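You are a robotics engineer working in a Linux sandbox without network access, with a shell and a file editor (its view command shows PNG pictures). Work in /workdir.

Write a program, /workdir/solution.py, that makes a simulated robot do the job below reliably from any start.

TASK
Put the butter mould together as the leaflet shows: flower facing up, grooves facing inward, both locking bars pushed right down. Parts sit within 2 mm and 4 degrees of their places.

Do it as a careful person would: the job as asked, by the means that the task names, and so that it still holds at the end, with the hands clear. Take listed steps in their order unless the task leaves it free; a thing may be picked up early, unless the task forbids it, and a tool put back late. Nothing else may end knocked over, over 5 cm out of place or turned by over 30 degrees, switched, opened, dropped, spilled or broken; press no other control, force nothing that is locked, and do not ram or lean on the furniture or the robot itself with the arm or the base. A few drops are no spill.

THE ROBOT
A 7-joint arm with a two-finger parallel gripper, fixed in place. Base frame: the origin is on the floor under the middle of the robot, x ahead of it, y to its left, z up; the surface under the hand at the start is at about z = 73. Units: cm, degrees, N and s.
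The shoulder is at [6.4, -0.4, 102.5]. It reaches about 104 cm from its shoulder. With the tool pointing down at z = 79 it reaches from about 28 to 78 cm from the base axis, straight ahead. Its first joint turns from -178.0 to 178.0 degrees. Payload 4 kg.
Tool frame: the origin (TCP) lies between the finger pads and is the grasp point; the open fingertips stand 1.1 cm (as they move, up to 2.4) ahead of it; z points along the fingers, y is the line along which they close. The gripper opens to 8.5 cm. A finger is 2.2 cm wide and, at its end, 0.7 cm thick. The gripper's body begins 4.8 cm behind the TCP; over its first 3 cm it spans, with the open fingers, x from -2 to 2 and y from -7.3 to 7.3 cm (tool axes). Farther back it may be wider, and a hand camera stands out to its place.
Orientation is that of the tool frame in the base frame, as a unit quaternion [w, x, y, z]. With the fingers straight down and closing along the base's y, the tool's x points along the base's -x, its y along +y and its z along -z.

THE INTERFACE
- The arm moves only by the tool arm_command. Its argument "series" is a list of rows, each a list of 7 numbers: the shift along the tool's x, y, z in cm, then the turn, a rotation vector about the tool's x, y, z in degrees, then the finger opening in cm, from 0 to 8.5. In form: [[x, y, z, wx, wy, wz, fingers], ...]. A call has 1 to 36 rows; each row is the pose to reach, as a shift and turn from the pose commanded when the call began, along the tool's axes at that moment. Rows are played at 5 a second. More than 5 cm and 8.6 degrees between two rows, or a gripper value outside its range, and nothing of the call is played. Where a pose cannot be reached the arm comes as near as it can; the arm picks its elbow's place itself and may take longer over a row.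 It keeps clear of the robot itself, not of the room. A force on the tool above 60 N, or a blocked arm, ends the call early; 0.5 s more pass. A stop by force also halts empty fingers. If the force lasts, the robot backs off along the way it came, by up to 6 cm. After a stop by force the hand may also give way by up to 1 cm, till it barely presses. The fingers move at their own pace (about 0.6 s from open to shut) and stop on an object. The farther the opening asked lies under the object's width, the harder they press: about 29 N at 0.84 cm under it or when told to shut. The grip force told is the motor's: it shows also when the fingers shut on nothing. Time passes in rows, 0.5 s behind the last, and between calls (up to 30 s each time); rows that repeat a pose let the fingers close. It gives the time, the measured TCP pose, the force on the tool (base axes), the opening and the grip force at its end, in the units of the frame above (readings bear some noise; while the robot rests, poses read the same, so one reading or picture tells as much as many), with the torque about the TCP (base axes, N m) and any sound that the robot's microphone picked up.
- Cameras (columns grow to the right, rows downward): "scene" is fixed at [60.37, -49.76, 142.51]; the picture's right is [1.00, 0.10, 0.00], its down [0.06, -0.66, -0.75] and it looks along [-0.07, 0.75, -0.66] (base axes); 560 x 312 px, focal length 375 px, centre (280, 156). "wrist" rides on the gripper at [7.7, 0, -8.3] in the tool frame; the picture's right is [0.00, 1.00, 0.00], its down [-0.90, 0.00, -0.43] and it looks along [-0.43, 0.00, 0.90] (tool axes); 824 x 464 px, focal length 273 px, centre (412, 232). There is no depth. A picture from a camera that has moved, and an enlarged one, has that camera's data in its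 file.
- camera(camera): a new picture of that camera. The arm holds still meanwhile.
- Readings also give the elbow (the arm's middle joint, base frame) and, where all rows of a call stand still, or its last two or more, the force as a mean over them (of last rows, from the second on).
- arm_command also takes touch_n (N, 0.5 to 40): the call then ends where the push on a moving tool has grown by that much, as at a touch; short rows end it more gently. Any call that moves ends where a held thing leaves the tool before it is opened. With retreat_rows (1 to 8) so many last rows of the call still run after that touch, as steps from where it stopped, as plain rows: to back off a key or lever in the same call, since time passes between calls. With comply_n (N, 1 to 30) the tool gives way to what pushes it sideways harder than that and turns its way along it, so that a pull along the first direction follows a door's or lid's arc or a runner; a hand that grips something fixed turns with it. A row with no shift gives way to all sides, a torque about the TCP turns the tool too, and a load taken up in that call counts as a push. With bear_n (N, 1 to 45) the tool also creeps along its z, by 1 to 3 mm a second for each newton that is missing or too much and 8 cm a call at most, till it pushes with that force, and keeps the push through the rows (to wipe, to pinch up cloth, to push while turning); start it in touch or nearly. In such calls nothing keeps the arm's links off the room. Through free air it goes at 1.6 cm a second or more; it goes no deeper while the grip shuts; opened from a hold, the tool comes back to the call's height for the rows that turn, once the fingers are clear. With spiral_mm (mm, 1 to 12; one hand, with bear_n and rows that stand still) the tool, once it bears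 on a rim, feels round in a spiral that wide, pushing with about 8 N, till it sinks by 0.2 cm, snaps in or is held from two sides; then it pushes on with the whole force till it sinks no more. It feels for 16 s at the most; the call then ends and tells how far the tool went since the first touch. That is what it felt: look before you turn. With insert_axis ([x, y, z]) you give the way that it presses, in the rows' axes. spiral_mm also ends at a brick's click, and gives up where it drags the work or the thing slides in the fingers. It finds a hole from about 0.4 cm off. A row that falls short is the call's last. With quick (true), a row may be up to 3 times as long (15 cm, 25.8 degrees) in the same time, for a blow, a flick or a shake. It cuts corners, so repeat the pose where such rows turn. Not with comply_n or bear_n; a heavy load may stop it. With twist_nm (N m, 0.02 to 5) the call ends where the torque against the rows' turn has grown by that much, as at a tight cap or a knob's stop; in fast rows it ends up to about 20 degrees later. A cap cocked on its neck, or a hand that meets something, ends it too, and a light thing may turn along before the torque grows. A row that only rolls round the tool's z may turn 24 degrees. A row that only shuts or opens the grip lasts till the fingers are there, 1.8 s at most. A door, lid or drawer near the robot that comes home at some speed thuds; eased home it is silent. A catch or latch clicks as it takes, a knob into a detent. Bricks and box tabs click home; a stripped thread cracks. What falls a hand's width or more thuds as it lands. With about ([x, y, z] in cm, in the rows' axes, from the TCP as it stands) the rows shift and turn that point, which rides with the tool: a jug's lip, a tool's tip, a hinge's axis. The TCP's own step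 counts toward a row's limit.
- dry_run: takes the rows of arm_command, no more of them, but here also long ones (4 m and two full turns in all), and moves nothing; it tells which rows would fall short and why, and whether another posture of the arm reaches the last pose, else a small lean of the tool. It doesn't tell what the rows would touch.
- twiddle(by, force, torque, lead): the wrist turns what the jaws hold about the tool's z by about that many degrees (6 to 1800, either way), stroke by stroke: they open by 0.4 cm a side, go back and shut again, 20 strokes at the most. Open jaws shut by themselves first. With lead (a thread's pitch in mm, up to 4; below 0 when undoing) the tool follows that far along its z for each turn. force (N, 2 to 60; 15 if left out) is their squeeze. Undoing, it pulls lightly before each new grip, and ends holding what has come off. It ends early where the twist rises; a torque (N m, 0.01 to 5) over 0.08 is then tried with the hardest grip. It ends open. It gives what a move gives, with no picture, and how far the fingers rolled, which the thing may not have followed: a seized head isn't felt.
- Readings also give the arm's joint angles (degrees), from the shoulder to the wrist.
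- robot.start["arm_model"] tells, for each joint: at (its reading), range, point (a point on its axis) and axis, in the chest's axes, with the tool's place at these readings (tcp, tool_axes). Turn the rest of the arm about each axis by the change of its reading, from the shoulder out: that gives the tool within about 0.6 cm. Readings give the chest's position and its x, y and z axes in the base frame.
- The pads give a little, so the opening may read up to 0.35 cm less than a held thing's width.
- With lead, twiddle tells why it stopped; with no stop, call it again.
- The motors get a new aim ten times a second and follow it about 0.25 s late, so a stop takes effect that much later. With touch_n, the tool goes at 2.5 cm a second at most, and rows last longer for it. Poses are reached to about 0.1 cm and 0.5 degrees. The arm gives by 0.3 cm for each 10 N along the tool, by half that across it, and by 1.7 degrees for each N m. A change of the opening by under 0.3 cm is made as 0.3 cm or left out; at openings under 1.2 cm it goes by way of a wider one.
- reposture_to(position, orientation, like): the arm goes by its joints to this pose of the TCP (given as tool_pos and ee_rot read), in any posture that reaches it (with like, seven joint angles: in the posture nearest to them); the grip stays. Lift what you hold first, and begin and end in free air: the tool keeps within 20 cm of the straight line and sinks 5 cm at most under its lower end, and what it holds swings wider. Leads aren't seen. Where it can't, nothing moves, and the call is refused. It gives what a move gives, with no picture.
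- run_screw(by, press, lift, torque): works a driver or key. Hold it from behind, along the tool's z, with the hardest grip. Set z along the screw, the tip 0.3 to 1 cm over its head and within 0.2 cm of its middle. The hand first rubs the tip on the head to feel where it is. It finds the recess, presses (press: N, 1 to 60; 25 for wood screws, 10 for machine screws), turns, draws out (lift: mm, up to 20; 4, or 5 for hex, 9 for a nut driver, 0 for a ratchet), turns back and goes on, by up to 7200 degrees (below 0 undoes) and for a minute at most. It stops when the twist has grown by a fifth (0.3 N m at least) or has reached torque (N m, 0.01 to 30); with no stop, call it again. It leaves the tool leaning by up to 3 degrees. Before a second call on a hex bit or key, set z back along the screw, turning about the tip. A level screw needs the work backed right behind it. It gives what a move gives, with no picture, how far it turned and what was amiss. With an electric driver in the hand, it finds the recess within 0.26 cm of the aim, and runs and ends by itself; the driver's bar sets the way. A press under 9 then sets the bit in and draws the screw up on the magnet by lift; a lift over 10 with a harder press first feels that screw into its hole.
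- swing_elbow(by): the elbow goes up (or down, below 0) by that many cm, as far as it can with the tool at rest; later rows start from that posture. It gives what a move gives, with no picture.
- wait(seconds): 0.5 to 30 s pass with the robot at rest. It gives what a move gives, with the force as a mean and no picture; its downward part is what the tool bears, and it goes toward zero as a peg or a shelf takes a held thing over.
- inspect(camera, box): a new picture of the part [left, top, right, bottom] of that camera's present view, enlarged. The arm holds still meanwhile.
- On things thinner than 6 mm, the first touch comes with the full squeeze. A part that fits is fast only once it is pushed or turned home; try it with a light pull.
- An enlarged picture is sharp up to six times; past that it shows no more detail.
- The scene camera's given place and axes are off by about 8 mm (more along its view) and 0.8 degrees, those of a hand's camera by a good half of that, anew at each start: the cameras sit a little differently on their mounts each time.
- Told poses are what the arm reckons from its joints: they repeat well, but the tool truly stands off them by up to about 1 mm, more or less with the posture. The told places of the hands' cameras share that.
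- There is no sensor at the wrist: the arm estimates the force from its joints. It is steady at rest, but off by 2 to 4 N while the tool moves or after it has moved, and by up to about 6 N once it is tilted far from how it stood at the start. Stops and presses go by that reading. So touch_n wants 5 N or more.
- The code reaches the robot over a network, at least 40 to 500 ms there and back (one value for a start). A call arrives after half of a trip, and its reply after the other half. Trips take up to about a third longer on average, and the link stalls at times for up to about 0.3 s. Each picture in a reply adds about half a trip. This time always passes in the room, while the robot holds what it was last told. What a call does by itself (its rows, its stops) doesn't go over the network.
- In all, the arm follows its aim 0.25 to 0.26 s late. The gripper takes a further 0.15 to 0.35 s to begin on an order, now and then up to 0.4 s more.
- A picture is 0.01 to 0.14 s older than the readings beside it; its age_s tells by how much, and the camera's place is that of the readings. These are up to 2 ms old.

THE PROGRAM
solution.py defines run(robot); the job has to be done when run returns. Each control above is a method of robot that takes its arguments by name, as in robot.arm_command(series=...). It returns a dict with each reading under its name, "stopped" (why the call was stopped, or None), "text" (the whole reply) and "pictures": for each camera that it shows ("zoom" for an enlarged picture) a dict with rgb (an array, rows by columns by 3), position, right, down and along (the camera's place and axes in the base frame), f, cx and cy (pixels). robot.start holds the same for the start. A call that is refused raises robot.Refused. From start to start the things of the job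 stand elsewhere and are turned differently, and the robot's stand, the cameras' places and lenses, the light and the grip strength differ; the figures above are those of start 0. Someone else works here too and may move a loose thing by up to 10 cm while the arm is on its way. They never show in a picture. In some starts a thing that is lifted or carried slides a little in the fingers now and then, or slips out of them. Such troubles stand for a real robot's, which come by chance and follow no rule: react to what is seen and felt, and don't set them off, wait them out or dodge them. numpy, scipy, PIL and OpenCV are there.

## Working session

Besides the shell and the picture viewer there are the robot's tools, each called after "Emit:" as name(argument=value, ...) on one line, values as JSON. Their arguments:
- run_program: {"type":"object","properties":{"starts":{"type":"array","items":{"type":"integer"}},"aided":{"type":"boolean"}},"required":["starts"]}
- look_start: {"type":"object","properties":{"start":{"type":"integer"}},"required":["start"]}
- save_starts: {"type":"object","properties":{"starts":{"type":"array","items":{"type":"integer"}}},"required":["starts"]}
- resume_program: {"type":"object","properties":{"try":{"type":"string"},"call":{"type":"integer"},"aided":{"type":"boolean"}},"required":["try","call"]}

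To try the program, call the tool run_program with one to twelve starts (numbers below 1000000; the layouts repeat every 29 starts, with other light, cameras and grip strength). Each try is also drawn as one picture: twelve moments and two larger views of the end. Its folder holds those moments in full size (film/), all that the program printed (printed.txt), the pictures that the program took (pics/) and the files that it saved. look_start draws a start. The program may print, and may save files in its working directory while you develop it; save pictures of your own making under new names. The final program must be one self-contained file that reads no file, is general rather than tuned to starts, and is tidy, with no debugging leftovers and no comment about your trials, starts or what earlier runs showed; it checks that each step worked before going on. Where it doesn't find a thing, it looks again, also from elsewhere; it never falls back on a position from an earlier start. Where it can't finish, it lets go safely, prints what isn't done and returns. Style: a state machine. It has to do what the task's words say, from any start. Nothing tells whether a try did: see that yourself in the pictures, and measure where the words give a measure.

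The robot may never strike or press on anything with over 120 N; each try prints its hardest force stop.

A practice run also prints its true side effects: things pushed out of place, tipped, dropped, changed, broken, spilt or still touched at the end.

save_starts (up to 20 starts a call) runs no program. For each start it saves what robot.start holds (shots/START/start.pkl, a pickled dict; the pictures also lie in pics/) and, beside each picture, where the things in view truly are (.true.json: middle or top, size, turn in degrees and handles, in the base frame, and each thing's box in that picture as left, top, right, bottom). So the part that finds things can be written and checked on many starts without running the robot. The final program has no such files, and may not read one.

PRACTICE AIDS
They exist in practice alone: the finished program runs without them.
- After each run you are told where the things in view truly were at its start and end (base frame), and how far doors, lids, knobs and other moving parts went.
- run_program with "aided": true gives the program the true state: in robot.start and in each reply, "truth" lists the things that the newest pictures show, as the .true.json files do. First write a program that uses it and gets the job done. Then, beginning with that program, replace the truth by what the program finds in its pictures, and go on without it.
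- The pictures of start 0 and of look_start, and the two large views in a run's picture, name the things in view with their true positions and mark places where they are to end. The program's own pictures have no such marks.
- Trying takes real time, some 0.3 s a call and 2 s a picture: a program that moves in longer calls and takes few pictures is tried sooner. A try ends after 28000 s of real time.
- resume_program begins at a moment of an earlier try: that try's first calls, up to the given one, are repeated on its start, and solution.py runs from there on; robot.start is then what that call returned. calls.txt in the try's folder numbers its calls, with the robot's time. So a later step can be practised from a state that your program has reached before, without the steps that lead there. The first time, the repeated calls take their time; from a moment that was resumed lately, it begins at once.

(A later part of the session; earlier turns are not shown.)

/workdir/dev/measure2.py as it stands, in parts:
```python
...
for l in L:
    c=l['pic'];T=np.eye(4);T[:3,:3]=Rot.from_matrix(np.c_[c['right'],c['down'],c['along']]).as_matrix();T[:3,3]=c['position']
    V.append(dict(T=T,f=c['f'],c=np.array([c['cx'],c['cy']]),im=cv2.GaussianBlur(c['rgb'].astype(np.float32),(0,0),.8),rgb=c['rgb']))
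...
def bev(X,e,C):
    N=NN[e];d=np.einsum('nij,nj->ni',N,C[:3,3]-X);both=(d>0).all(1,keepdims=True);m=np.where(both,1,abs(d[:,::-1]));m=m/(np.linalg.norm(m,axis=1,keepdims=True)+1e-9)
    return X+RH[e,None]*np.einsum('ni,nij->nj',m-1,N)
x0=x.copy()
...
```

```bash
mkdir -p /workdir/src; cd /workdir; cat > src/1_geometry.py <<'E'
import itertools

import cv2
import numpy as np
from scipy.spatial import cKDTree
from scipy.spatial.transform import Rotation

# ----------------------------------------------------------------------------
# Poses: 4 x 4 matrices, in cm and degrees
# ----------------------------------------------------------------------------


def pose(shift=(0, 0, 0), turn=(0, 0, 0)):
    """The pose with this shift and this rotation vector."""
    result = np.eye(4)
    result[:3, 3] = shift
    result[:3, :3] = Rotation.from_rotvec(np.array(turn, float), degrees=True).as_matrix()
    return result


def as_vector(p):
    """Shift and rotation vector of a pose, as six numbers."""
    return np.r_[p[:3, 3], Rotation.from_matrix(p[:3, :3]).as_rotvec(degrees=True)]


def inverse(p):
    result = np.eye(4)
    result[:3, :3] = p[:3, :3].T
    result[:3, 3] = -p[:3, :3].T @ p[:3, 3]
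    return result


def between(a, b):
    """The step from pose a to pose b, in a's axes, as six numbers."""
    return as_vector(inverse(a) @ b)


def apply(p, points):
    return np.asarray(points, float) @ p[:3, :3].T + p[:3, 3]


def raised(p, height):
    return pose((0, 0, height)) @ p


def bearing(vector):
    return np.degrees(np.arctan2(vector[1], vector[0]))


def wrap(angle):
    return (angle + 180) % 360 - 180


def norm(vectors):
    return np.linalg.norm(vectors, axis=-1)


def ramp(value, low, high):
    """0 at low, 1 at high and linear in between."""
    return np.clip((value - low) / (high - low), 0, 1)


# ----------------------------------------------------------------------------
# Shapes: x is along a part, y across it (the way the fingers close), z is up
# ----------------------------------------------------------------------------


def box(length, width, bottom, top, x=0.0, y=0.0):
    return np.array([[x - length / 2, y - width / 2, bottom], [x + length / 2, y + width / 2, top]])


def corners(b):
    return np.array(list(itertools.product(*b.T)))


def box_skin(b, step):
    """Points all over a box's surface."""
    axes = [np.linspace(lo, hi, int(np.ceil((hi - lo) / step)) + 1) for lo, hi in b.T]
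    points = np.stack(np.meshgrid(*axes, indexing="ij"), -1).reshape(-1, 3)
    return points[(np.isclose(points, b[0]) | np.isclose(points, b[1])).any(1)]


def box_distance(points, b):
    """Distance of points from a box; negative inside."""
    outside = np.maximum(b[0] - points, points - b[1])
    return norm(np.maximum(outside, 0)) + np.minimum(outside.max(-1), 0)


def pierced(points, eye, boxes):
    """Which of the lines from the points to the eye pass through one of the boxes."""
    ray = (eye - points + 1e-9)[:, None]
    a = (boxes[:, 0] + 0.015 - points[:, None]) / ray
    b = (boxes[:, 1] - 0.015 - points[:, None]) / ray
    enter, leave = np.minimum(a, b).max(-1), np.maximum(a, b).min(-1)
    return ((leave > enter) & (leave > 0) & (enter < 1)).any(1)


class Shape:
    """Solid boxes less cut boxes, with points along its outer edges and on its faces."""

    def __init__(self, solids, cuts=(), tone="light", bevel=0.12, step=0.4):
        self.tone, self.bevel, self.step = tone, bevel, step
        self.solids = np.array(solids)
        self.bounds = np.array([self.solids[:, 0].min(0), self.solids[:, 1].max(0)])
        self.centre = self.bounds.mean(0)
        self.size = self.bounds[1] - self.bounds[0]
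        every = np.array(list(solids) + list(cuts))
        grid = [np.unique(every[:, :, axis].round(5)) for axis in range(3)]
        middles = np.stack(np.meshgrid(*[(g[1:] + g[:-1]) / 2 for g in grid], indexing="ij"), -1)
        filled = np.zeros(middles.shape[:3], bool)
        for i, b in enumerate(every):
            filled[box_distance(middles, b) < 0] = i < len(solids)
        self.cells = np.array([[[grid[a][i[a] + k] for a in range(3)] for k in (0, 1)]
                               for i in np.argwhere(filled)])
        self._sample_edges(grid, np.pad(filled, 1).astype(int))
        self._sample_faces()
        self.skin = np.concatenate([box_skin(b, 2 * step) for b in self.solids])

    def _sample_edges(self, grid, filled):
        samples = []
        for a in range(3):
            b, c = (a + 1) % 3, (a + 2) % 3
            cells = filled.transpose(a, b, c)[1:-1]
            for j, k in itertools.product(range(len(grid[b])), range(len(grid[c]))):
                start = 0
                for around, run in itertools.groupby(cells[:, j:j + 2, k:k + 2].tolist()):
                    end, around = start + len(list(run)), np.array(around)
                    low, high, start = grid[a][start], grid[a][end], end
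                    if around.sum() != 1:
                        continue
                    normals = np.zeros((2, 3))
                    normals[0, b] = around[0].sum() - around[1].sum()
                    normals[1, c] = around[:, 0].sum() - around[:, 1].sum()
                    count, label = max(1, int((high - low) / self.step)), len(samples)
                    for along in np.linspace(low, high, count + 2)[1:-1]:
                        point = np.roll([along, grid[b][j], grid[c][k]], a)
                        samples.append((point, np.eye(3)[a], normals, label))
        self.points, self.tangents, self.normals, self.labels = map(np.array, zip(*samples))

    def _sample_faces(self):
        points, normals = [], []
        for cell, axis, side in itertools.product(self.cells, range(3), (0, 1)):
            lines = [np.linspace(lo, hi, int((hi - lo) / (2 * self.step)) + 3)[1:-1] for lo, hi in cell.T]
            lines[axis] = [cell[side, axis]]
            normal = np.eye(3)[axis] * (2 * side - 1)
            face = np.array(list(itertools.product(*lines)))
            if box_distance(face[0] + 0.01 * normal, self.cells.transpose(1, 0, 2)).min() > 0:
                points.append(face)
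                normals.append(np.tile(normal, (len(face), 1)))
        self.face_points, self.face_normals = np.concatenate(points), np.concatenate(normals)


BASE_TOP, SLOT_DEPTH, SLOT_Y, TENON = 2.2, 1.0, 3.5, 0.6
BOARD_HEIGHT, GROOVE_X, NOTCH_X, NOTCH_DEPTH, REST_FLOOR = 7.2, 5.46, 7.39, 1.0, 0.8
SIDES = (-1, 1)

BASE = Shape([box(21.2, 12, 0, BASE_TOP)],
             [box(18.08, 1.48, BASE_TOP - SLOT_DEPTH, BASE_TOP, y=s * SLOT_Y) for s in SIDES]
             + [box(6.08, 3.08, BASE_TOP - 0.8, BASE_TOP)], step=0.5)
BASE_TABS = [box(2.2, 2.2, 0, 0.8, y=s * 7.1) for s in SIDES]
FLOWER = Shape([box(9.8, 5.5, TENON, 2.2), box(6, 3, 0, TENON)], tone="dark")
LONG = Shape([box(17.95, 1.4, 0, BOARD_HEIGHT)],
             [box(1.08, 0.5, 0, BOARD_HEIGHT, x=s * GROOVE_X, y=0.45) for s in SIDES]
             + [box(1.28, 1.4, BOARD_HEIGHT - NOTCH_DEPTH, BOARD_HEIGHT, x=s * NOTCH_X) for s in SIDES])
SHORT = Shape([box(6.5, 1.0, 0, 6.2)], step=0.3)
BAR = Shape([box(11.2, 1.2, 0, 3)], [box(1.48, 1.2, 0, NOTCH_DEPTH, x=s * SLOT_Y) for s in SIDES],
            tone="dark", step=0.3)
LONG_REST = Shape([box(10, 9.6, 0, 2.4)], [box(10, 1.56, REST_FLOOR, 2.4, y=s * 3) for s in SIDES])
SHORT_REST = Shape([box(4.8, 9.5, 0, 2.4)], [box(4.8, 1.16, REST_FLOOR, 2.4, y=s * 3) for s in SIDES])
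LEAFLET = Shape([box(42, 0.3, 0, 31.1)], tone="paper", bevel=0, step=1.2)
LEAFLET_LEAN = 31.6


class Body:
    """A shape at a pose in the room."""

    def __init__(self, shape, where, name=""):
        self.shape, self.pose, self.name = shape, where, name

    @property
    def centre(self):
        return apply(self.pose, self.shape.centre)

    def distance(self, points):
        local = apply(inverse(self.pose), points)
        boxes = list(self.shape.solids) + (BASE_TABS if self.shape is BASE else [])
        return np.min([box_distance(local, b) for b in boxes], axis=0)

    def hides(self, points, eye):
        to_local = inverse(self.pose)
        points, eye = apply(to_local, points), apply(to_local, eye)
        hidden = pierced(points, eye, self.shape.bounds[None])
        hidden[hidden] = pierced(points[hidden], eye, self.shape.cells)
        return hidden


def fingertip(gap):
    """How far the fingertips stand ahead of the TCP; they swing forward as they shut."""
    return np.sqrt(5.75 ** 2 - (gap / 2 - 0.57) ** 2) - 3.3


def finger_boxes(gap):
    """Pads, knuckles and links of both fingers, in the tool frame; the pads come first."""
    tip, inner = fingertip(gap), gap / 2
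    pieces = [(1.1, inner, inner + 0.8, tip - 3.75, tip),
              (1.1, inner + 0.7, inner + 1.4, tip - 3.75, tip - 1.3),
              (1.4, inner + 0.1, inner + 2.2, tip - 5.2, tip - 3.75),
              (1.4, inner + 1.0, inner + 3.2, tip - 5.9, tip - 4.4),
              (2.0, min(inner, 0.7), inner + 1.5, -7.8, tip - 4.6 if gap < 3.5 else -4.8),
              (2.0, inner, inner + 1.5, -7.8, tip - 3.8),
              (1.4, 3.0, max(6.3, inner + 3.2), -9.5, tip - 5.6)]
    return np.array([box(2 * half, high - low, back, front, y=side * (low + high) / 2)
                     for half, low, high, back, front in pieces for side in SIDES])


HAND_BOXES = np.array([box(4, 8.6, -8.5, -6.2), box(8, 8.6, -15, -8.3), box(9.4, 9.4, -36, -14),
                       box(4.4, 3.2, -11.8, -7.3, x=8.3), box(5, 9.4, -19, -13.5, x=6),
                       box(2.6, 4.4, -14.5, -8.8, x=-4.9)])
HAND_SKIN = np.concatenate([box_skin(b, 1.5) for b in HAND_BOXES])


def hand_skin(gap):
    return np.concatenate([box_skin(b, 0.8) for b in finger_boxes(gap)] + [HAND_SKIN])
E
cat > src/2_vision.py <<'E'


# ----------------------------------------------------------------------------
# Vision: the shapes' edges are fitted to the pictures
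# ----------------------------------------------------------------------------


class Camera:
    """What is known of one camera: its told place on the tool, that place's error and its colour cast."""

    def __init__(self, mount=None):
        self.mount = mount
        self.error = np.eye(4)
        self.cast = np.array([-0.09, -0.01])


def camera_pose(picture):
    result = pose(picture["position"])
    axes = np.c_[picture["right"], picture["down"], picture["along"]]
    result[:3, :3] = Rotation.from_matrix(axes).as_matrix()
    return result


class View:
    """One picture. Its drift is the small error of the arm's pose at that moment."""

    def __init__(self, picture, camera, gap=None):
        self.camera, self.told, self.drift = camera, camera_pose(picture), np.eye(4)
        self.f, self.middle = picture["f"], np.array([picture["cx"], picture["cy"]]) - 0.5
        self.image = cv2.GaussianBlur(np.log(picture["rgb"].astype(np.float32) + 20), (0, 0), 0.8)
        self.size = np.array(self.image.shape[1::-1])
        self.clear = np.ones(self.image.shape[:2], np.float32)
        self.table_level = None
        if gap is not None:
            self._mask_fingers(gap)

    @property
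    def pose(self):
        return self.told @ self.camera.error @ self.drift

    @property
    def tool(self):
        return self.pose @ inverse(self.camera.mount @ self.camera.error)

    def _mask_fingers(self, gap):
        mask = np.zeros(self.image.shape[:2], np.uint8)
        for b in list(finger_boxes(gap)) + [HAND_BOXES[0]]:
            pixels, depth = self.project(apply(self.tool, box_skin(b + [[-0.12], [0.12]], 2.0)))
            if (depth > 0.5).sum() > 2:
                cv2.fillConvexPoly(mask, cv2.convexHull(pixels[depth > 0.5].astype(np.int32)), 1)
        self.clear -= cv2.dilate(mask, np.ones((5, 5), np.uint8))

    def project(self, points):
        local = apply(inverse(self.pose), points)
        return local[..., :2] / np.maximum(local[..., 2:], 0.1) * self.f + self.middle, local[..., 2]

    @staticmethod
    def read(image, pixels, method=cv2.INTER_LINEAR):
        """The image's values at these pixels; zero outside it."""
        if pixels.size == 0:
            return np.zeros(pixels.shape[:-1] + image.shape[2:])
        where = np.clip(pixels, -9, 9999).astype(np.float32).reshape(len(pixels), -1, 2)
        return cv2.remap(image, where, None, method).reshape(pixels.shape[:-1] + image.shape[2:])

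    def in_frame(self, pixels, depth):
        inside = ((pixels > 5) & (pixels < self.size - 6)).all(-1) & (depth > 2)
        return inside & (self.read(self.clear, pixels) > 0.99)

    def shows(self, points, bodies):
        """Which points are in the picture and behind neither a finger nor a body."""
        seen = self.in_frame(*self.project(points))
        eye = self.pose[:3, 3]
        for body in bodies:
            seen[seen] = ~body.hides(points[seen], eye)
        return seen

    def tone(self, colours, name):
        """How far these colours are those of light wood, dark wood, any wood or paper: 0 to 1."""
        red = colours[..., 0] - colours[..., 1] - self.camera.cast[0]
        yellow = colours[..., 1] - colours[..., 2] - self.camera.cast[1]
        wood = ramp(red + yellow, 0.18, 0.34)
        if name == "paper":
            return (1 - wood) * ramp(colours[..., 1] - self.table_level, 0.08, 0.2)
        if name == "wood" or self.table_level is None:
            return wood
        light = ramp(colours[..., 1] - self.table_level + 3 * (yellow - red), -0.45, -0.05)
        return wood * (light if name == "light" else 1 - light)


def edge_field(image, blur):
    """Edge strength (0 to 1) as a vector at twice the edge's angle, so that both polarities agree."""
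    dx = cv2.Sobel(image, cv2.CV_32F, 1, 0, scale=1 / 8)
    dy = cv2.Sobel(image, cv2.CV_32F, 0, 1, scale=1 / 8)
    field = np.dstack([(dx * dx - dy * dy).sum(2), 2 * (dx * dy).sum(2)])
    field = cv2.GaussianBlur(field, (0, 0), 0.7)
    strength = norm(field)[..., None] + 1e-12
    return cv2.GaussianBlur(field / strength ** 0.5 / (strength ** 0.5 + 0.05), (0, 0), blur)


def doubled(normals):
    return np.stack([normals[..., 0] ** 2 - normals[..., 1] ** 2, 2 * normals[..., 0] * normals[..., 1]], -1)


def rounded_edges(body, eye):
    """Where the body's bevelled edges appear from the eye, in the body's frame."""
    shape = body.shape
    facing = np.einsum("nij,nj->ni", shape.normals, apply(inverse(body.pose), eye) - shape.points)
    share = np.where((facing > 0).all(1, keepdims=True), 1.0, abs(facing[:, ::-1]) + 1e-9)
    share /= norm(share)[:, None]
    return shape.points + shape.bevel * np.einsum("ni,nij->nj", share - 1, shape.normals)


def screen_normals(view, points, tangents):
    """Pixels, depths, unit normals and pixels per cm of edge points."""
    pixels, depth = view.project(points)
    along = (view.project(points + 0.01 * tangents)[0] - pixels) / 0.01
    scale = norm(along) + 1e-9
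    return pixels, depth, along[..., ::-1] * [1, -1] / scale[..., None], scale


def find_edges(view, pixels, normals, radius):
    """Offset (pixels) and strength of the likeliest edge along each normal, within about the radius."""
    offsets = np.arange(-1, 1.001, 1 / 32)[None] * np.maximum(2 * radius + 1.5, 8)[:, None]
    spacing = offsets[:, 1] - offsets[:, 0]
    line = pixels[:, None] + offsets[..., None] * normals[:, None]
    along = (normals[:, ::-1] * [1, -1])[:, None]
    profile = sum(view.read(view.image, line + k * along, cv2.INTER_CUBIC) for k in (-2, 0, 2)) / 3
    slope = norm(np.gradient(profile, axis=1)) / spacing[:, None]
    peaks = (slope >= np.roll(slope, 1, 1)) & (slope > np.roll(slope, -1, 1)) & (slope > 0.012)
    peaks &= (abs(offsets) < 2 * radius[:, None]) & (view.read(view.clear, line) > 0.99)
    merit = peaks * slope ** 0.7 * np.exp(-0.5 * (offsets / radius[:, None]) ** 2)
    rows, best = np.arange(len(pixels)), 1 + merit[:, 1:-1].argmax(1)
    before, peak, after = (slope[rows, best + k] for k in (-1, 0, 1))
    fraction = np.clip(0.5 * (before - after) / (before - 2 * peak + after - 1e-9), -1, 1)
    return offsets[rows, best] + fraction * spacing, peak * (merit[rows, best] > 0)


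def match_edges(view, bodies, others, radius):
    """For each body, its edge points that stand alone in the view, and where the picture has them."""
    eye, parts = view.pose[:3, 3], []
    for i, body in enumerate(bodies):
        shape = body.shape
        seen = view.shows(apply(body.pose, shape.points), list(bodies) + list(others))
        local = rounded_edges(body, eye)[seen]
        pixels, depth, normals, scale = screen_normals(
            view, apply(body.pose, local), shape.tangents[seen] @ body.pose[:3, :3].T)
        parts.append((np.full(len(local), i), shape.labels[seen] + 10000 * i, local,
                      pixels, depth, normals, scale * shape.step))
    owner, label, local, pixels, depth, normals, spacing = map(np.concatenate, zip(*parts))
    if len(pixels) < 8:
        return []
    near = cKDTree(pixels).query(pixels, 7)[1]
    apart = pixels[near] - pixels[:, None]
    crowded = ((label[near] != label[:, None]) & (abs((normals[near] * normals[:, None]).sum(-1)) > 0.9)
               & (abs((apart * normals[:, None]).sum(-1)) < 2.2) & (norm(apart) < spacing[:, None] + 2))
    usable = ~crowded.any(1) & (spacing > 0.8)
    offset, strength = find_edges(view, pixels, normals, np.clip(radius * view.f / depth, 1.0, 24))
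    matches = []
    for i, body in enumerate(bodies):
        own = usable & (owner == i)
        if own.any():
            matches.append((body, local[own], pixels[own] + offset[own, None] * normals[own],
                            normals[own], offset[own], strength[own], view.f / depth[own]))
    return matches


def fit(views, free, fixed=(), others=(), radii=(0.3, 0.2, 0.12, 0.08), drift=None, calibrate=False):
    """Adjusts poses until the model's edges lie on those in the views.

    free maps bodies to the expected size of their six pose errors. Fixed bodies are matched but stay
    where they are; others only hide things. With drift (six sizes again) each view's pose is adjusted
    too, and with calibrate the hand camera's mounting error.
    """
    unknowns = [(body, "pose", body.pose, spread) for body, spread in free.items()]
    if drift is not None:
        unknowns += [(view, "drift", np.eye(4), drift) for view in views]
    if calibrate:
        unknowns.append((views[0].camera, "error", np.eye(4), [0.5] * 3 + [0.6] * 3))
    slots = {u[0]: slice(6 * i, 6 * i + 6) for i, u in enumerate(unknowns)}
    stiffness = 1 / np.concatenate([u[3] for u in unknowns]) ** 2
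    for radius in radii:
        blocks = []
        for view in views:
            to_camera = inverse(view.pose)
            for body, local, _, normals, offset, strength, scale in match_edges(
                    view, list(free) + list(fixed), others, radius):
                placed = to_camera @ body.pose
                point = apply(placed, local)
                pull = np.c_[normals, -(normals * point[:, :2]).sum(1) / point[:, 2]] * scale[:, None]
                rows = np.zeros((len(local), len(stiffness)))
                if body in slots:
                    own = pull @ placed[:3, :3]
                    rows[:, slots[body]] = np.c_[own, np.radians(np.cross(local, own))]
                for thing in (view, view.camera):
                    if thing in slots:
                        rows[:, slots[thing]] = -np.c_[pull, np.radians(np.cross(point, pull))]
                weight = strength / (strength + 0.04) / (0.6 + (0.03 * scale) ** 2)
                blocks.append((rows, offset, weight, np.maximum(0.4 * radius * scale, 0.5)))
        if not blocks:
            return
        rows, offset, weight, tolerance = map(np.concatenate, zip(*blocks))
        strayed = np.concatenate([between(prior, getattr(thing, name)) for thing, name, prior, _ in unknowns])
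        step = np.zeros(len(stiffness))
        for slack in (3, 2, 1.4, 1, 1):
            robust = weight / (1 + ((rows @ step - offset) / (slack * tolerance)) ** 2)
            step = np.linalg.solve(rows.T @ (rows * robust[:, None]) + np.diag(stiffness),
                                   rows.T @ (robust * offset) - stiffness * strayed)
        for thing, name, _, _ in unknowns:
            setattr(thing, name, getattr(thing, name) @ pose(*step[slots[thing]].reshape(2, 3)))


def support(views, body, others=()):
    """How well the views bear the body out, 0 to 1: its edges must be there, and its colour."""
    edges, tones = [], []
    for view in views:
        for _, _, _, _, offset, strength, scale in match_edges(view, [body], others, 0.1):
            edges.append(ramp(strength, 0.012, 0.04) * ramp(abs(offset) - 0.03 * scale, 1.2, 0.5))
        points = apply(body.pose, body.shape.face_points)
        seen = view.shows(points, [body] + list(others))
        colours = view.read(view.image, view.project(points[seen])[0])
        upward = body.shape.face_normals[seen] @ body.pose[2, :3] > 0.7
        side_tone = "paper" if body.shape.tone == "paper" else "wood"
        tones.append(np.where(upward, view.tone(colours, body.shape.tone), view.tone(colours, side_tone)))
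    if sum(map(len, edges)) < 20 or sum(map(len, tones)) < 4:
        return 0.0
    return float(np.concatenate(edges).mean() * ramp(np.concatenate(tones).mean(), 0.3, 0.75))


def search_level(views, shape, stance, floor, centre, reach, count, others=()):
    """Likeliest poses of a shape that rests in this stance on a level floor, by the outline of its top."""
    cell, radius = 0.25, norm(shape.size) / 2
    upright = pose((0, 0, -apply(stance, corners(shape.bounds))[:, 2].min())) @ stance
    upright = pose(-apply(upright, shape.centre) * [1, 1, 0]) @ upright
    outline, faces = apply(upright, shape.points), apply(upright, shape.face_points)
    top = faces[:, 2].max()
    on_top = outline[:, 2] > top - 0.01
    outline, faces = outline[on_top], faces[faces[:, 2] > top - 0.01]
    tangents = shape.tangents[on_top] @ upright[:3, :3].T

    half = int(radius / cell) + 2
    line = np.arange(-int(reach / cell) - half, int(reach / cell) + half + 1) * cell
    plane = np.dstack([*np.meshgrid(centre[0] + line, centre[1] + line), np.full([len(line)] * 2, floor + top)])
    total, count_seen = np.zeros(plane.shape, np.float32), np.zeros(plane.shape[:2], np.float32)
    for view in views:
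        pixels, depth = view.project(plane)
        seen = view.in_frame(pixels, depth)
        for body in others:
            seen[seen] = ~body.hides(plane[seen], view.pose[:3, 3])
        seen = cv2.erode(seen.astype(np.float32), np.ones((3, 3)))
        shrink = view.f * cell / max(np.median(depth), 10)
        flat = view.read(cv2.GaussianBlur(view.image, (0, 0), max(0.3 * shrink, 0.1)), pixels)
        total += seen[..., None] * np.dstack([edge_field(flat, 0.7), view.tone(flat, shape.tone) - 0.5])
        count_seen += seen
    evidence = total / (count_seen[..., None] + 0.3)

    best = np.full([len(line) - 2 * half] * 2, -9.0, np.float32)
    best_yaw = np.zeros_like(best)
    for yaw in np.arange(0, 180, min(5, 20 / radius)):
        turn = pose(turn=(0, 0, yaw))
        template = np.zeros((2 * half + 1, 2 * half + 1, 3), np.float32)
        x, y = np.rint(apply(turn, outline)[:, :2] / cell + half).astype(int).T
        np.add.at(template[..., :2], (y, x), -doubled(apply(turn, tangents)) / len(outline))
        x, y = np.rint(apply(turn, faces)[:, :2] / cell + half).astype(int).T
        np.add.at(template[..., 2], (y, x), 0.5 / len(faces))
        score = cv2.matchTemplate(evidence, template, cv2.TM_CCORR)
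        best_yaw[score > best] = yaw
        best = np.maximum(best, score)
    peaks = np.argwhere(best == cv2.dilate(best, np.ones((7, 7))))
    peaks = peaks[np.argsort(-best[tuple(peaks.T)])[:count]]
    return [pose((*plane[y + half, x + half, :2], floor), (0, 0, best_yaw[y, x])) @ upright for y, x in peaks]


def search_poses(views, shape, poses, others=(), blur=0.15):
    """The one of these similar poses at which the shape's edges fit the views best."""
    poses, scores = np.array(poses), 0
    typical = Body(shape, poses[len(poses) // 2])
    for view in views:
        seen = view.shows(apply(typical.pose, shape.points), [typical] + list(others))
        if not seen.any():
            continue
        depth = np.median(view.project(apply(typical.pose, shape.points[seen]))[1])
        field = edge_field(view.image, float(np.clip(blur * view.f / depth, 1, 8))) * view.clear[..., None]
        points = np.einsum("pij,nj->pni", poses[:, :3, :3], shape.points[seen]) + poses[:, None, :3, 3]
        tangents = np.einsum("pij,nj->pni", poses[:, :3, :3], shape.tangents[seen])
        pixels, _, normals, _ = screen_normals(view, points, tangents)
        scores = scores + (view.read(field, pixels) * doubled(normals)).sum((1, 2))
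    return poses[np.argmax(scores)] if np.ndim(scores) else typical.pose
E
cat > dev/lib.py <<'E'
import glob,pickle,json,time,sys
exec(''.join(open(f).read() for f in sorted(glob.glob('/workdir/src/*.py'))))
np.set_printoptions(suppress=True,precision=2,linewidth=200)
def draw(view,bodies,W=None,tag=''):
    a=np.clip(np.exp(view.image)-20,0,255).astype(np.uint8)[...,::-1].copy()
    cs,_=cv2.findContours((view.clear<.5).astype(np.uint8),cv2.RETR_LIST,cv2.CHAIN_APPROX_NONE);cv2.drawContours(a,cs,-1,(255,0,0),1)
    for b in bodies:
        s=view.shows(apply(b.pose,b.shape.points),bodies)
        for q in view.project(apply(b.pose,rounded_edges(b,view.pose[:3,3])[s]))[0]: cv2.circle(a,tuple((q*16).astype(int).tolist()),14,(0,255,0),-1,cv2.LINE_AA,4)
    if W:a=cv2.resize(a,(W,int(W*464/824)),interpolation=cv2.INTER_AREA)
    cv2.putText(a,tag,(3,14),0,.5,(0,255,255),1)
    return a
def sheet(L,cols,fn='/workdir/dev/a.png'):
    L=list(L)
    while len(L)%cols:L.append(L[0]*0)
    cv2.imwrite(fn,np.vstack([np.hstack(L[i:i+cols]) for i in range(0,len(L),cols)]))
E
cat > dev/t_scene.py <<'E'
from lib import *
for s in range(29):
    d=pickle.load(open(f'shots/{s}/start.pkl','rb'));v=View(d['pictures']['scene'],Camera());t=time.time()
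    o,a=v.pose[:3,3],v.pose[:3,2];c=o+a*(73-o[2])/a[2]
    R=[]
    for p in search_level([v],BASE,np.eye(4),73,c,45,4):
        b=Body(BASE,p);fit([v],{b:[1,1,1,1,1,3]},radii=(.4,.3,.2));R.append((support([v],b),b))
    print(s,c[:2].round(),[(round(q,2),*b.pose[:2,3].round(1).tolist(),round(wrap(2*bearing(b.pose[:3,0]))/2)) for q,b in R],round(time.time()-t,1))
E
python3 dev/t_scene.py
```

```text
0 [53. 28.] [(0.99, 57.3, 28.3, -44), (0.82, 35.1, 49.8, 52), (0.79, 34.3, 49.0, 53), (0.74, 33.3, 48.2, 43)] 1.7
1 [57. 19.] [(0.99, 52.5, 33.1, -45), (0.54, 57.6, -18.5, -41), (0.54, 59.8, -21.0, -35), (0.63, 38.0, 48.6, 50)] 1.7
2 [48. 23.] [(1.0, 57.2, 29.5, -45), (0.42, 31.3, 16.0, -53), (0.53, 33.6, 15.0, -45), (0.47, 35.9, 9.6, -66)] 1.7
3 [43. 34.] [(0.99, 52.7, 33.5, -46), (0.71, 28.2, 56.2, 45), (0.65, 25.7, 65.7, 43), (0.61, 22.0, 62.0, 45)] 1.7
4 [42. 35.] [(1.0, 61.0, 32.1, -45), (0.75, 38.5, 56.1, 75), (0.59, 35.1, 57.1, -83), (0.6, 35.2, 56.0, -81)] 1.7
5 [57. 24.] [(1.0, 49.8, 35.3, -45), (0.67, 64.0, -19.9, -48), (0.66, 63.4, -18.0, -37), (0.68, 59.8, -14.7, -41)] 1.7
6 [41. 39.] [(1.0, 50.9, 34.2, -45), (0.66, 33.4, 51.8, 44), (0.61, 27.9, 60.6, 39), (0.64, 31.0, 63.5, 45)] 1.6
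7 [44. 38.] [(1.0, 55.1, 35.1, -44), (0.76, 33.3, 60.8, 38), (0.53, 50.8, 2.7, -45), (0.52, 46.3, 7.1, -45)] 1.6
8 [62. 21.] [(1.0, 58.0, 33.6, -46), (0.59, 71.4, -20.7, -41), (0.59, 68.5, -18.4, -49), (0.5, 66.5, -16.7, -36)] 1.7
9 [53. 34.] [(0.98, 60.2, 31.4, -45), (0.64, 52.1, 73.4, 45), (0.69, 37.5, 59.6, 46), (0.67, 45.4, 66.6, 45)] 1.8
10 [66. 25.] [(0.96, 51.4, 41.4, -46), (0.6, 58.4, -18.2, -34), (0.64, 57.0, -17.5, -35), (0.46, 70.9, -20.5, -45)] 1.7
11 [62. 24.] [(1.0, 59.1, 42.8, -45), (0.49, 64.2, -8.1, -36), (0.58, 78.1, -20.3, -37), (0.73, 43.0, 51.3, 45)] 1.7
12 [65. 19.] [(1.0, 56.5, 26.7, -46), (0.67, 108.7, 62.0, 15), (0.68, 106.6, 61.5, 15), (0.73, 103.8, 64.4, 19)] 1.6
13 [49. 26.] [(0.98, 62.0, 31.4, -45), (0.56, 62.4, -6.5, -44), (0.57, 57.2, -1.2, -45), (0.56, 52.7, 3.4, -45)] 1.6
14 [43. 47.] [(0.99, 55.2, 45.6, -45), (0.66, 27.8, 78.5, 43), (0.72, 44.1, 92.9, 45), (0.64, 29.2, 79.6, 44)] 1.6
15 [58. 18.] [(0.97, 50.6, 35.3, -44), (0.71, 72.2, -27.1, -43), (0.71, 35.9, 41.6, 56), (0.69, 70.2, -25.3, -43)] 1.6
16 [45. 41.] [(0.99, 58.1, 35.2, -46), (0.81, 33.6, 54.1, 24), (0.65, 34.3, 64.3, 25), (0.67, 33.0, 66.0, 34)] 1.6
17 [59. 22.] [(0.99, 51.3, 36.3, -45), (0.63, 60.1, -16.0, -42), (0.56, 61.4, -16.8, -38), (0.62, 64.1, -21.2, -37)] 1.6
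18 [66. 10.] [(0.99, 57.2, 36.0, -45), (0.77, 83.5, -28.4, -45), (0.69, 63.0, -10.6, -44), (0.76, 82.3, -29.5, -47)] 1.5
19 [35. 41.] [(1.0, 47.4, 37.6, -45), (0.71, 21.0, 76.2, 35), (0.66, 26.0, 69.9, 44), (0.52, 29.0, 18.3, -44)] 1.5
20 [64. 13.] [(0.96, 70.2, -9.1, 90), (0.6, 106.1, 57.8, -81), (0.58, 107.6, 48.4, -81), (0.64, 107.2, 50.7, -83)] 1.6
21 [67. 20.] [(0.95, 59.9, 36.3, -45), (0.54, 58.0, -15.7, -34), (0.68, 44.0, 43.1, 40), (0.63, 73.8, -24.9, -31)] 1.6
22 [61. 16.] [(0.99, 57.4, 29.5, -44), (0.58, 38.0, 42.8, 53), (0.53, 31.2, 61.1, 25), (0.36, 35.6, 43.4, 46)] 1.5
23 [64. 14.] [(0.97, 52.5, 34.2, -44), (0.56, 72.3, -24.1, -34), (0.68, 37.8, 47.5, 18), (0.62, 69.6, -28.1, -31)] 1.5
24 [63. 18.] [(1.0, 58.0, 33.2, -46), (0.8, 77.4, -23.4, -43), (0.78, 73.4, -19.9, -44), (0.69, 79.2, -25.6, -44)] 1.6
25 [49. 38.] [(0.98, 58.4, 26.5, -45), (0.63, 34.4, 48.3, 43), (0.6, 42.8, 48.6, 63), (0.67, 37.5, 50.6, 57)] 1.6
26 [47. 29.] [(0.98, 53.8, 25.1, -45), (0.65, 28.5, 47.6, 40), (0.21, 2.1, 70.0, -60), (0.81, 33.9, 52.7, 45)] 1.6
27 [66. 12.] [(1.0, 63.9, 27.9, -45), (0.62, 65.4, -12.1, -45), (0.71, 45.8, 39.7, 48), (0.67, 71.0, -17.7, -46)] 1.6
28 [42. 26.] [(0.94, 52.8, 24.2, -45), (0.81, 48.0, 29.2, -45), (0.69, 30.4, 48.6, 44), (0.46, 51.7, -12.5, -45)] 1.6
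```

```bash
cd /workdir; cat > src/3_arm.py <<'E'


# ----------------------------------------------------------------------------
# The arm: reach, paths and pictures
# ----------------------------------------------------------------------------

DOWN = pose(turn=(180, 0, 0))
OPEN = 8.5
ROLL_LIMIT = 195


class Trouble(Exception):
    """A step could not be done as planned."""


class Dropped(Trouble):
    """The held part has left the fingers."""


def turn_onto(a, b):
    """The shortest rotation vector that takes direction a to direction b."""
    axis = np.cross(a, b)
    return axis / (norm(axis) + 1e-12) * np.degrees(np.arctan2(norm(axis), np.dot(a, b)))


def tool_pose(position, azimuth, lean=(0, 0, 0)):
    """Fingers down with the camera toward the azimuth, then leant by a level rotation vector."""
    return pose(position, lean) @ pose(turn=(0, 0, azimuth)) @ DOWN


def lean_and_azimuth(tool):
    lean = turn_onto([0, 0, -1], tool[:3, 2])
    return lean, bearing((pose(turn=-lean) @ tool)[:3, 0])


class Arm:
    """Moves the tool, keeps the newest readings and takes pictures."""

    def __init__(self, robot):
        self.robot, self.opening, self.holding = robot, OPEN, False
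        self._note(robot.start)
        self.aim = self.tool
        model = robot.start["arm_model"]
        joints = np.array(model["point"]) + robot.start["chest position"]
        self.shoulder = np.r_[joints[0, :2], joints[1, 2]]
        self.upper_arm, self.forearm = norm(joints[3] - joints[1]), norm(joints[5] - joints[3])
        self.hand_length = norm(np.array(model["tcp"]) - model["point"][5])
        self.frame = robot.start["pictures"]["wrist"]
        self.camera = Camera(inverse(self.tool) @ camera_pose(self.frame))
        self.mounts = []

    def _note(self, reply):
        w, x, y, z = reply["ee_rot"]
        self.tool = pose(reply["tool_pos"], Rotation.from_quat([x, y, z, w]).as_rotvec(degrees=True))
        self.force, self.gap = np.array(reply["contact_force"]), reply["finger_gap"]
        self.last_joint, self.reply = reply["joint angles"][6], reply

    # Reach

    def wrist(self, tool):
        return tool[:3, 3] - self.hand_length * tool[:3, 2]

    def elbow(self, tool):
        """Where the elbow is when it is up."""
        line = self.wrist(tool) - self.shoulder
        length = norm(line)
        along = (length ** 2 + self.upper_arm ** 2 - self.forearm ** 2) / (2 * length)
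        up = np.cross(np.cross(line, [0, 0, 1]), line)
        return self.shoulder + along * line / length + np.sqrt(max(self.upper_arm ** 2 - along ** 2, 0)) * up / norm(up)

    def spare_reach(self, tool):
        return self.upper_arm + self.forearm - 0.7 - norm(self.wrist(tool) - self.shoulder)

    def reaches(self, tool):
        wrist = self.wrist(tool)
        bend = norm(turn_onto(wrist - self.elbow(tool), tool[:3, 2]))
        return self.spare_reach(tool) >= 0 and norm((wrist - self.shoulder)[:2]) > 20 and bend < 114

    def drawn_in(self, tool):
        """The pose, moved level toward the shoulder as far as needed to reach it."""
        inward = (self.shoulder - self.wrist(tool)) * [1, 1, 0]
        for distance in np.arange(0, 30, 0.5):
            moved = pose(distance * inward / norm(inward)) @ tool
            if self.spare_reach(moved) > 0.2 and self.reaches(moved):
                return moved
        return tool

    def outward(self, point):
        return bearing(point - self.shoulder)

    def roll(self, tool):
        """About the last joint's angle at this pose: 0 with the camera on the side away from the robot."""
        return wrap(lean_and_azimuth(tool)[1] - self.outward(self.wrist(tool)))

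    @property
    def present_roll(self):
        return self.last_joint + wrap(self.roll(self.tool) - self.last_joint)

    # Paths

    def trace(self, waypoints, roll, stride=2.5):
        """Closely spaced poses through the waypoints, turning the way that the last joint allows."""
        poses = []
        for a, b in zip(waypoints, waypoints[1:]):
            (lean_a, azimuth_a), (lean_b, azimuth_b) = lean_and_azimuth(a), lean_and_azimuth(b)
            new_roll = roll + wrap(self.roll(b) - roll)
            if abs(new_roll) > max(ROLL_LIMIT, abs(roll) + 12):
                new_roll -= 360 * np.sign(new_roll)
            turn = new_roll - roll + wrap(self.outward(self.wrist(b)) - self.outward(self.wrist(a)))
            turn += wrap(azimuth_b - azimuth_a - turn)
            shift, lean = b[:3, 3] - a[:3, 3], lean_b - lean_a
            count = int(np.ceil(max(norm(shift) / stride, (abs(turn) + norm(lean)) / 7.5, 0.1)))
            poses += [tool_pose(a[:3, 3] + t * shift, azimuth_a + t * turn, lean_a + t * lean)
                      for t in np.arange(1, count + 1) / count]
            roll = new_roll
        return poses, roll

    def play(self, poses, opening=None, settle=True, **options):
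        """Runs through the poses. Returns why the arm stopped early, or None."""
        self.opening = self.opening if opening is None else float(np.clip(opening, 0, OPEN))
        poses = list(poses)
        while poses:
            rows = [between(self.aim, p) for p in poses[:36]]
            count = next((i for i, row in enumerate(rows) if norm(row[3:]) > 170), len(rows))
            series = [[*map(float, row), self.opening] for row in rows[:count]]
            self._note(self.robot.arm_command(series=series, **options))
            stopped, self.aim, poses = self.reply["stopped"], poses[count - 1], poses[count:]
            miss = between(self.aim, self.tool)
            if stopped or norm(miss[:3]) > 2 or norm(miss[3:]) > 4:
                self.aim, stopped = self.tool, stopped or "fell short"
            elif settle:
                self.aim = self.aim @ pose(*(miss * (1.0 if norm(rows[count - 1][:3]) > 5 else 0.4)).reshape(2, 3))
            if self.holding and self.gap < self.opening + 0.3:
                self.holding = False
                raise Dropped("the part slipped out")
            if stopped:
                return stopped
        return None

    def move(self, *waypoints, stride=2.5, **options):
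        return self.play(self.trace([self.aim, *waypoints], self.present_roll, stride)[0], **options)

    def set_fingers(self, opening):
        self.play([self.aim] * 5, opening, settle=False)

    # Pictures

    def vantage(self, target, eye, roll):
        """A pose within reach, with the camera near the eye, that has the target well clear of the fingers."""
        sight = np.array([-np.sin(np.radians(14)), 0, np.cos(np.radians(14))])
        eye = np.array(eye, float)
        for _ in range(30):
            azimuth = self.outward(eye) + roll
            lean = turn_onto(apply(tool_pose((0, 0, 0), azimuth), sight), target - eye)
            tool = tool_pose(eye, azimuth, lean) @ pose(-self.camera.mount[:3, 3])
            if self.spare_reach(tool) > 1.5 and self.reaches(tool):
                break
            inward = (self.shoulder - eye) * [1, 1, 0]
            eye += inward / norm(inward)
        return tool

    def snap(self, points=None):
        """A picture of the hand camera; with points, enlarged so that they fill it."""
        height, width = self.frame["rgb"].shape[:2]
        window = [0, 0, width, height]
        if points is not None:
            local = apply(inverse(self.tool @ self.camera.mount @ self.camera.error), points)
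            pixels = local[:, :2] / np.maximum(local[:, 2:], 1) * self.frame["f"] + [self.frame["cx"], self.frame["cy"]]
            low = np.clip(pixels.min(0) - 10, 0, [width - 140, height - 80])
            high = np.clip(pixels.max(0) + 10, low + [140, 80], [width, height])
            window = [int(v) for v in (*low, *high)]
        self._note(self.robot.inspect(camera="wrist", box=window))
        view = View(self.reply["pictures"]["zoom"], self.camera, self.gap)
        self.mounts.append(between(self.camera.mount, inverse(self.tool) @ view.told))
        return view
E
cat > dev/hooks.py <<'E'


import pickle
LOG = []
_snap = Arm.snap
def snap(self, points=None):
    v = _snap(self, points)
    LOG.append(dict(pic=self.reply['pictures']['zoom'], gap=self.gap, tool=self.tool, truth=self.reply.get('truth'), zoom=points is not None))
    return v
Arm.snap = snap
E
cat > dev/collect.py <<'E'
def run(robot):
    np.set_printoptions(suppress=True,precision=2,linewidth=200)
    arm=Arm(robot)
    v=View(robot.start['pictures']['scene'],Camera())
    o,a=v.pose[:3,3],v.pose[:3,2];c=o+a*(73-o[2])/a[2]
    base=search_level([v],BASE,np.eye(4),73,c,45,1)[0]
    if base[:3,1]@(base[:3,3]-arm.shoulder)<0: base=base@pose(turn=(0,0,180))
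    plan=[(110,(-8,4),(0,0),'z'),(15,(-16,2),(-12,-3),'w'),(0,(0,-16),(0,-3),'wz'),(0,(0,8),(0,0),'wz'),(-15,(18,0),(14,-3),'w'),(-110,(8,4),(0,0),'z')]
    if arm.present_roll<0: plan=plan[::-1]
    arm.move(arm.drawn_in(raised(arm.tool,max(0,106-arm.tool[2,3]))))
    out=[]
    for roll,eye,tg,kind in plan:
        T=arm.vantage(apply(base,(*tg,2)),apply(base,(*eye,42)),roll)
        s=arm.move(T,stride=4)
        out.append((s,between(T,arm.tool).round(1).tolist(),round(arm.present_roll),arm.reply['joint angles'],round(arm.reply['elbow'][2]-arm.elbow(arm.tool)[2],1)))
        if 'w' in kind: arm.snap()
        if 'z' in kind: arm.snap(apply(base,corners(BASE.bounds*[1.15,1.3,1])))
    pickle.dump(dict(log=LOG,base=base,start=robot.start,out=out,mounts=arm.mounts),open('log.pkl','wb'))
E
cat src/*.py dev/hooks.py dev/collect.py > solution.py
```

```text
(no output)
```

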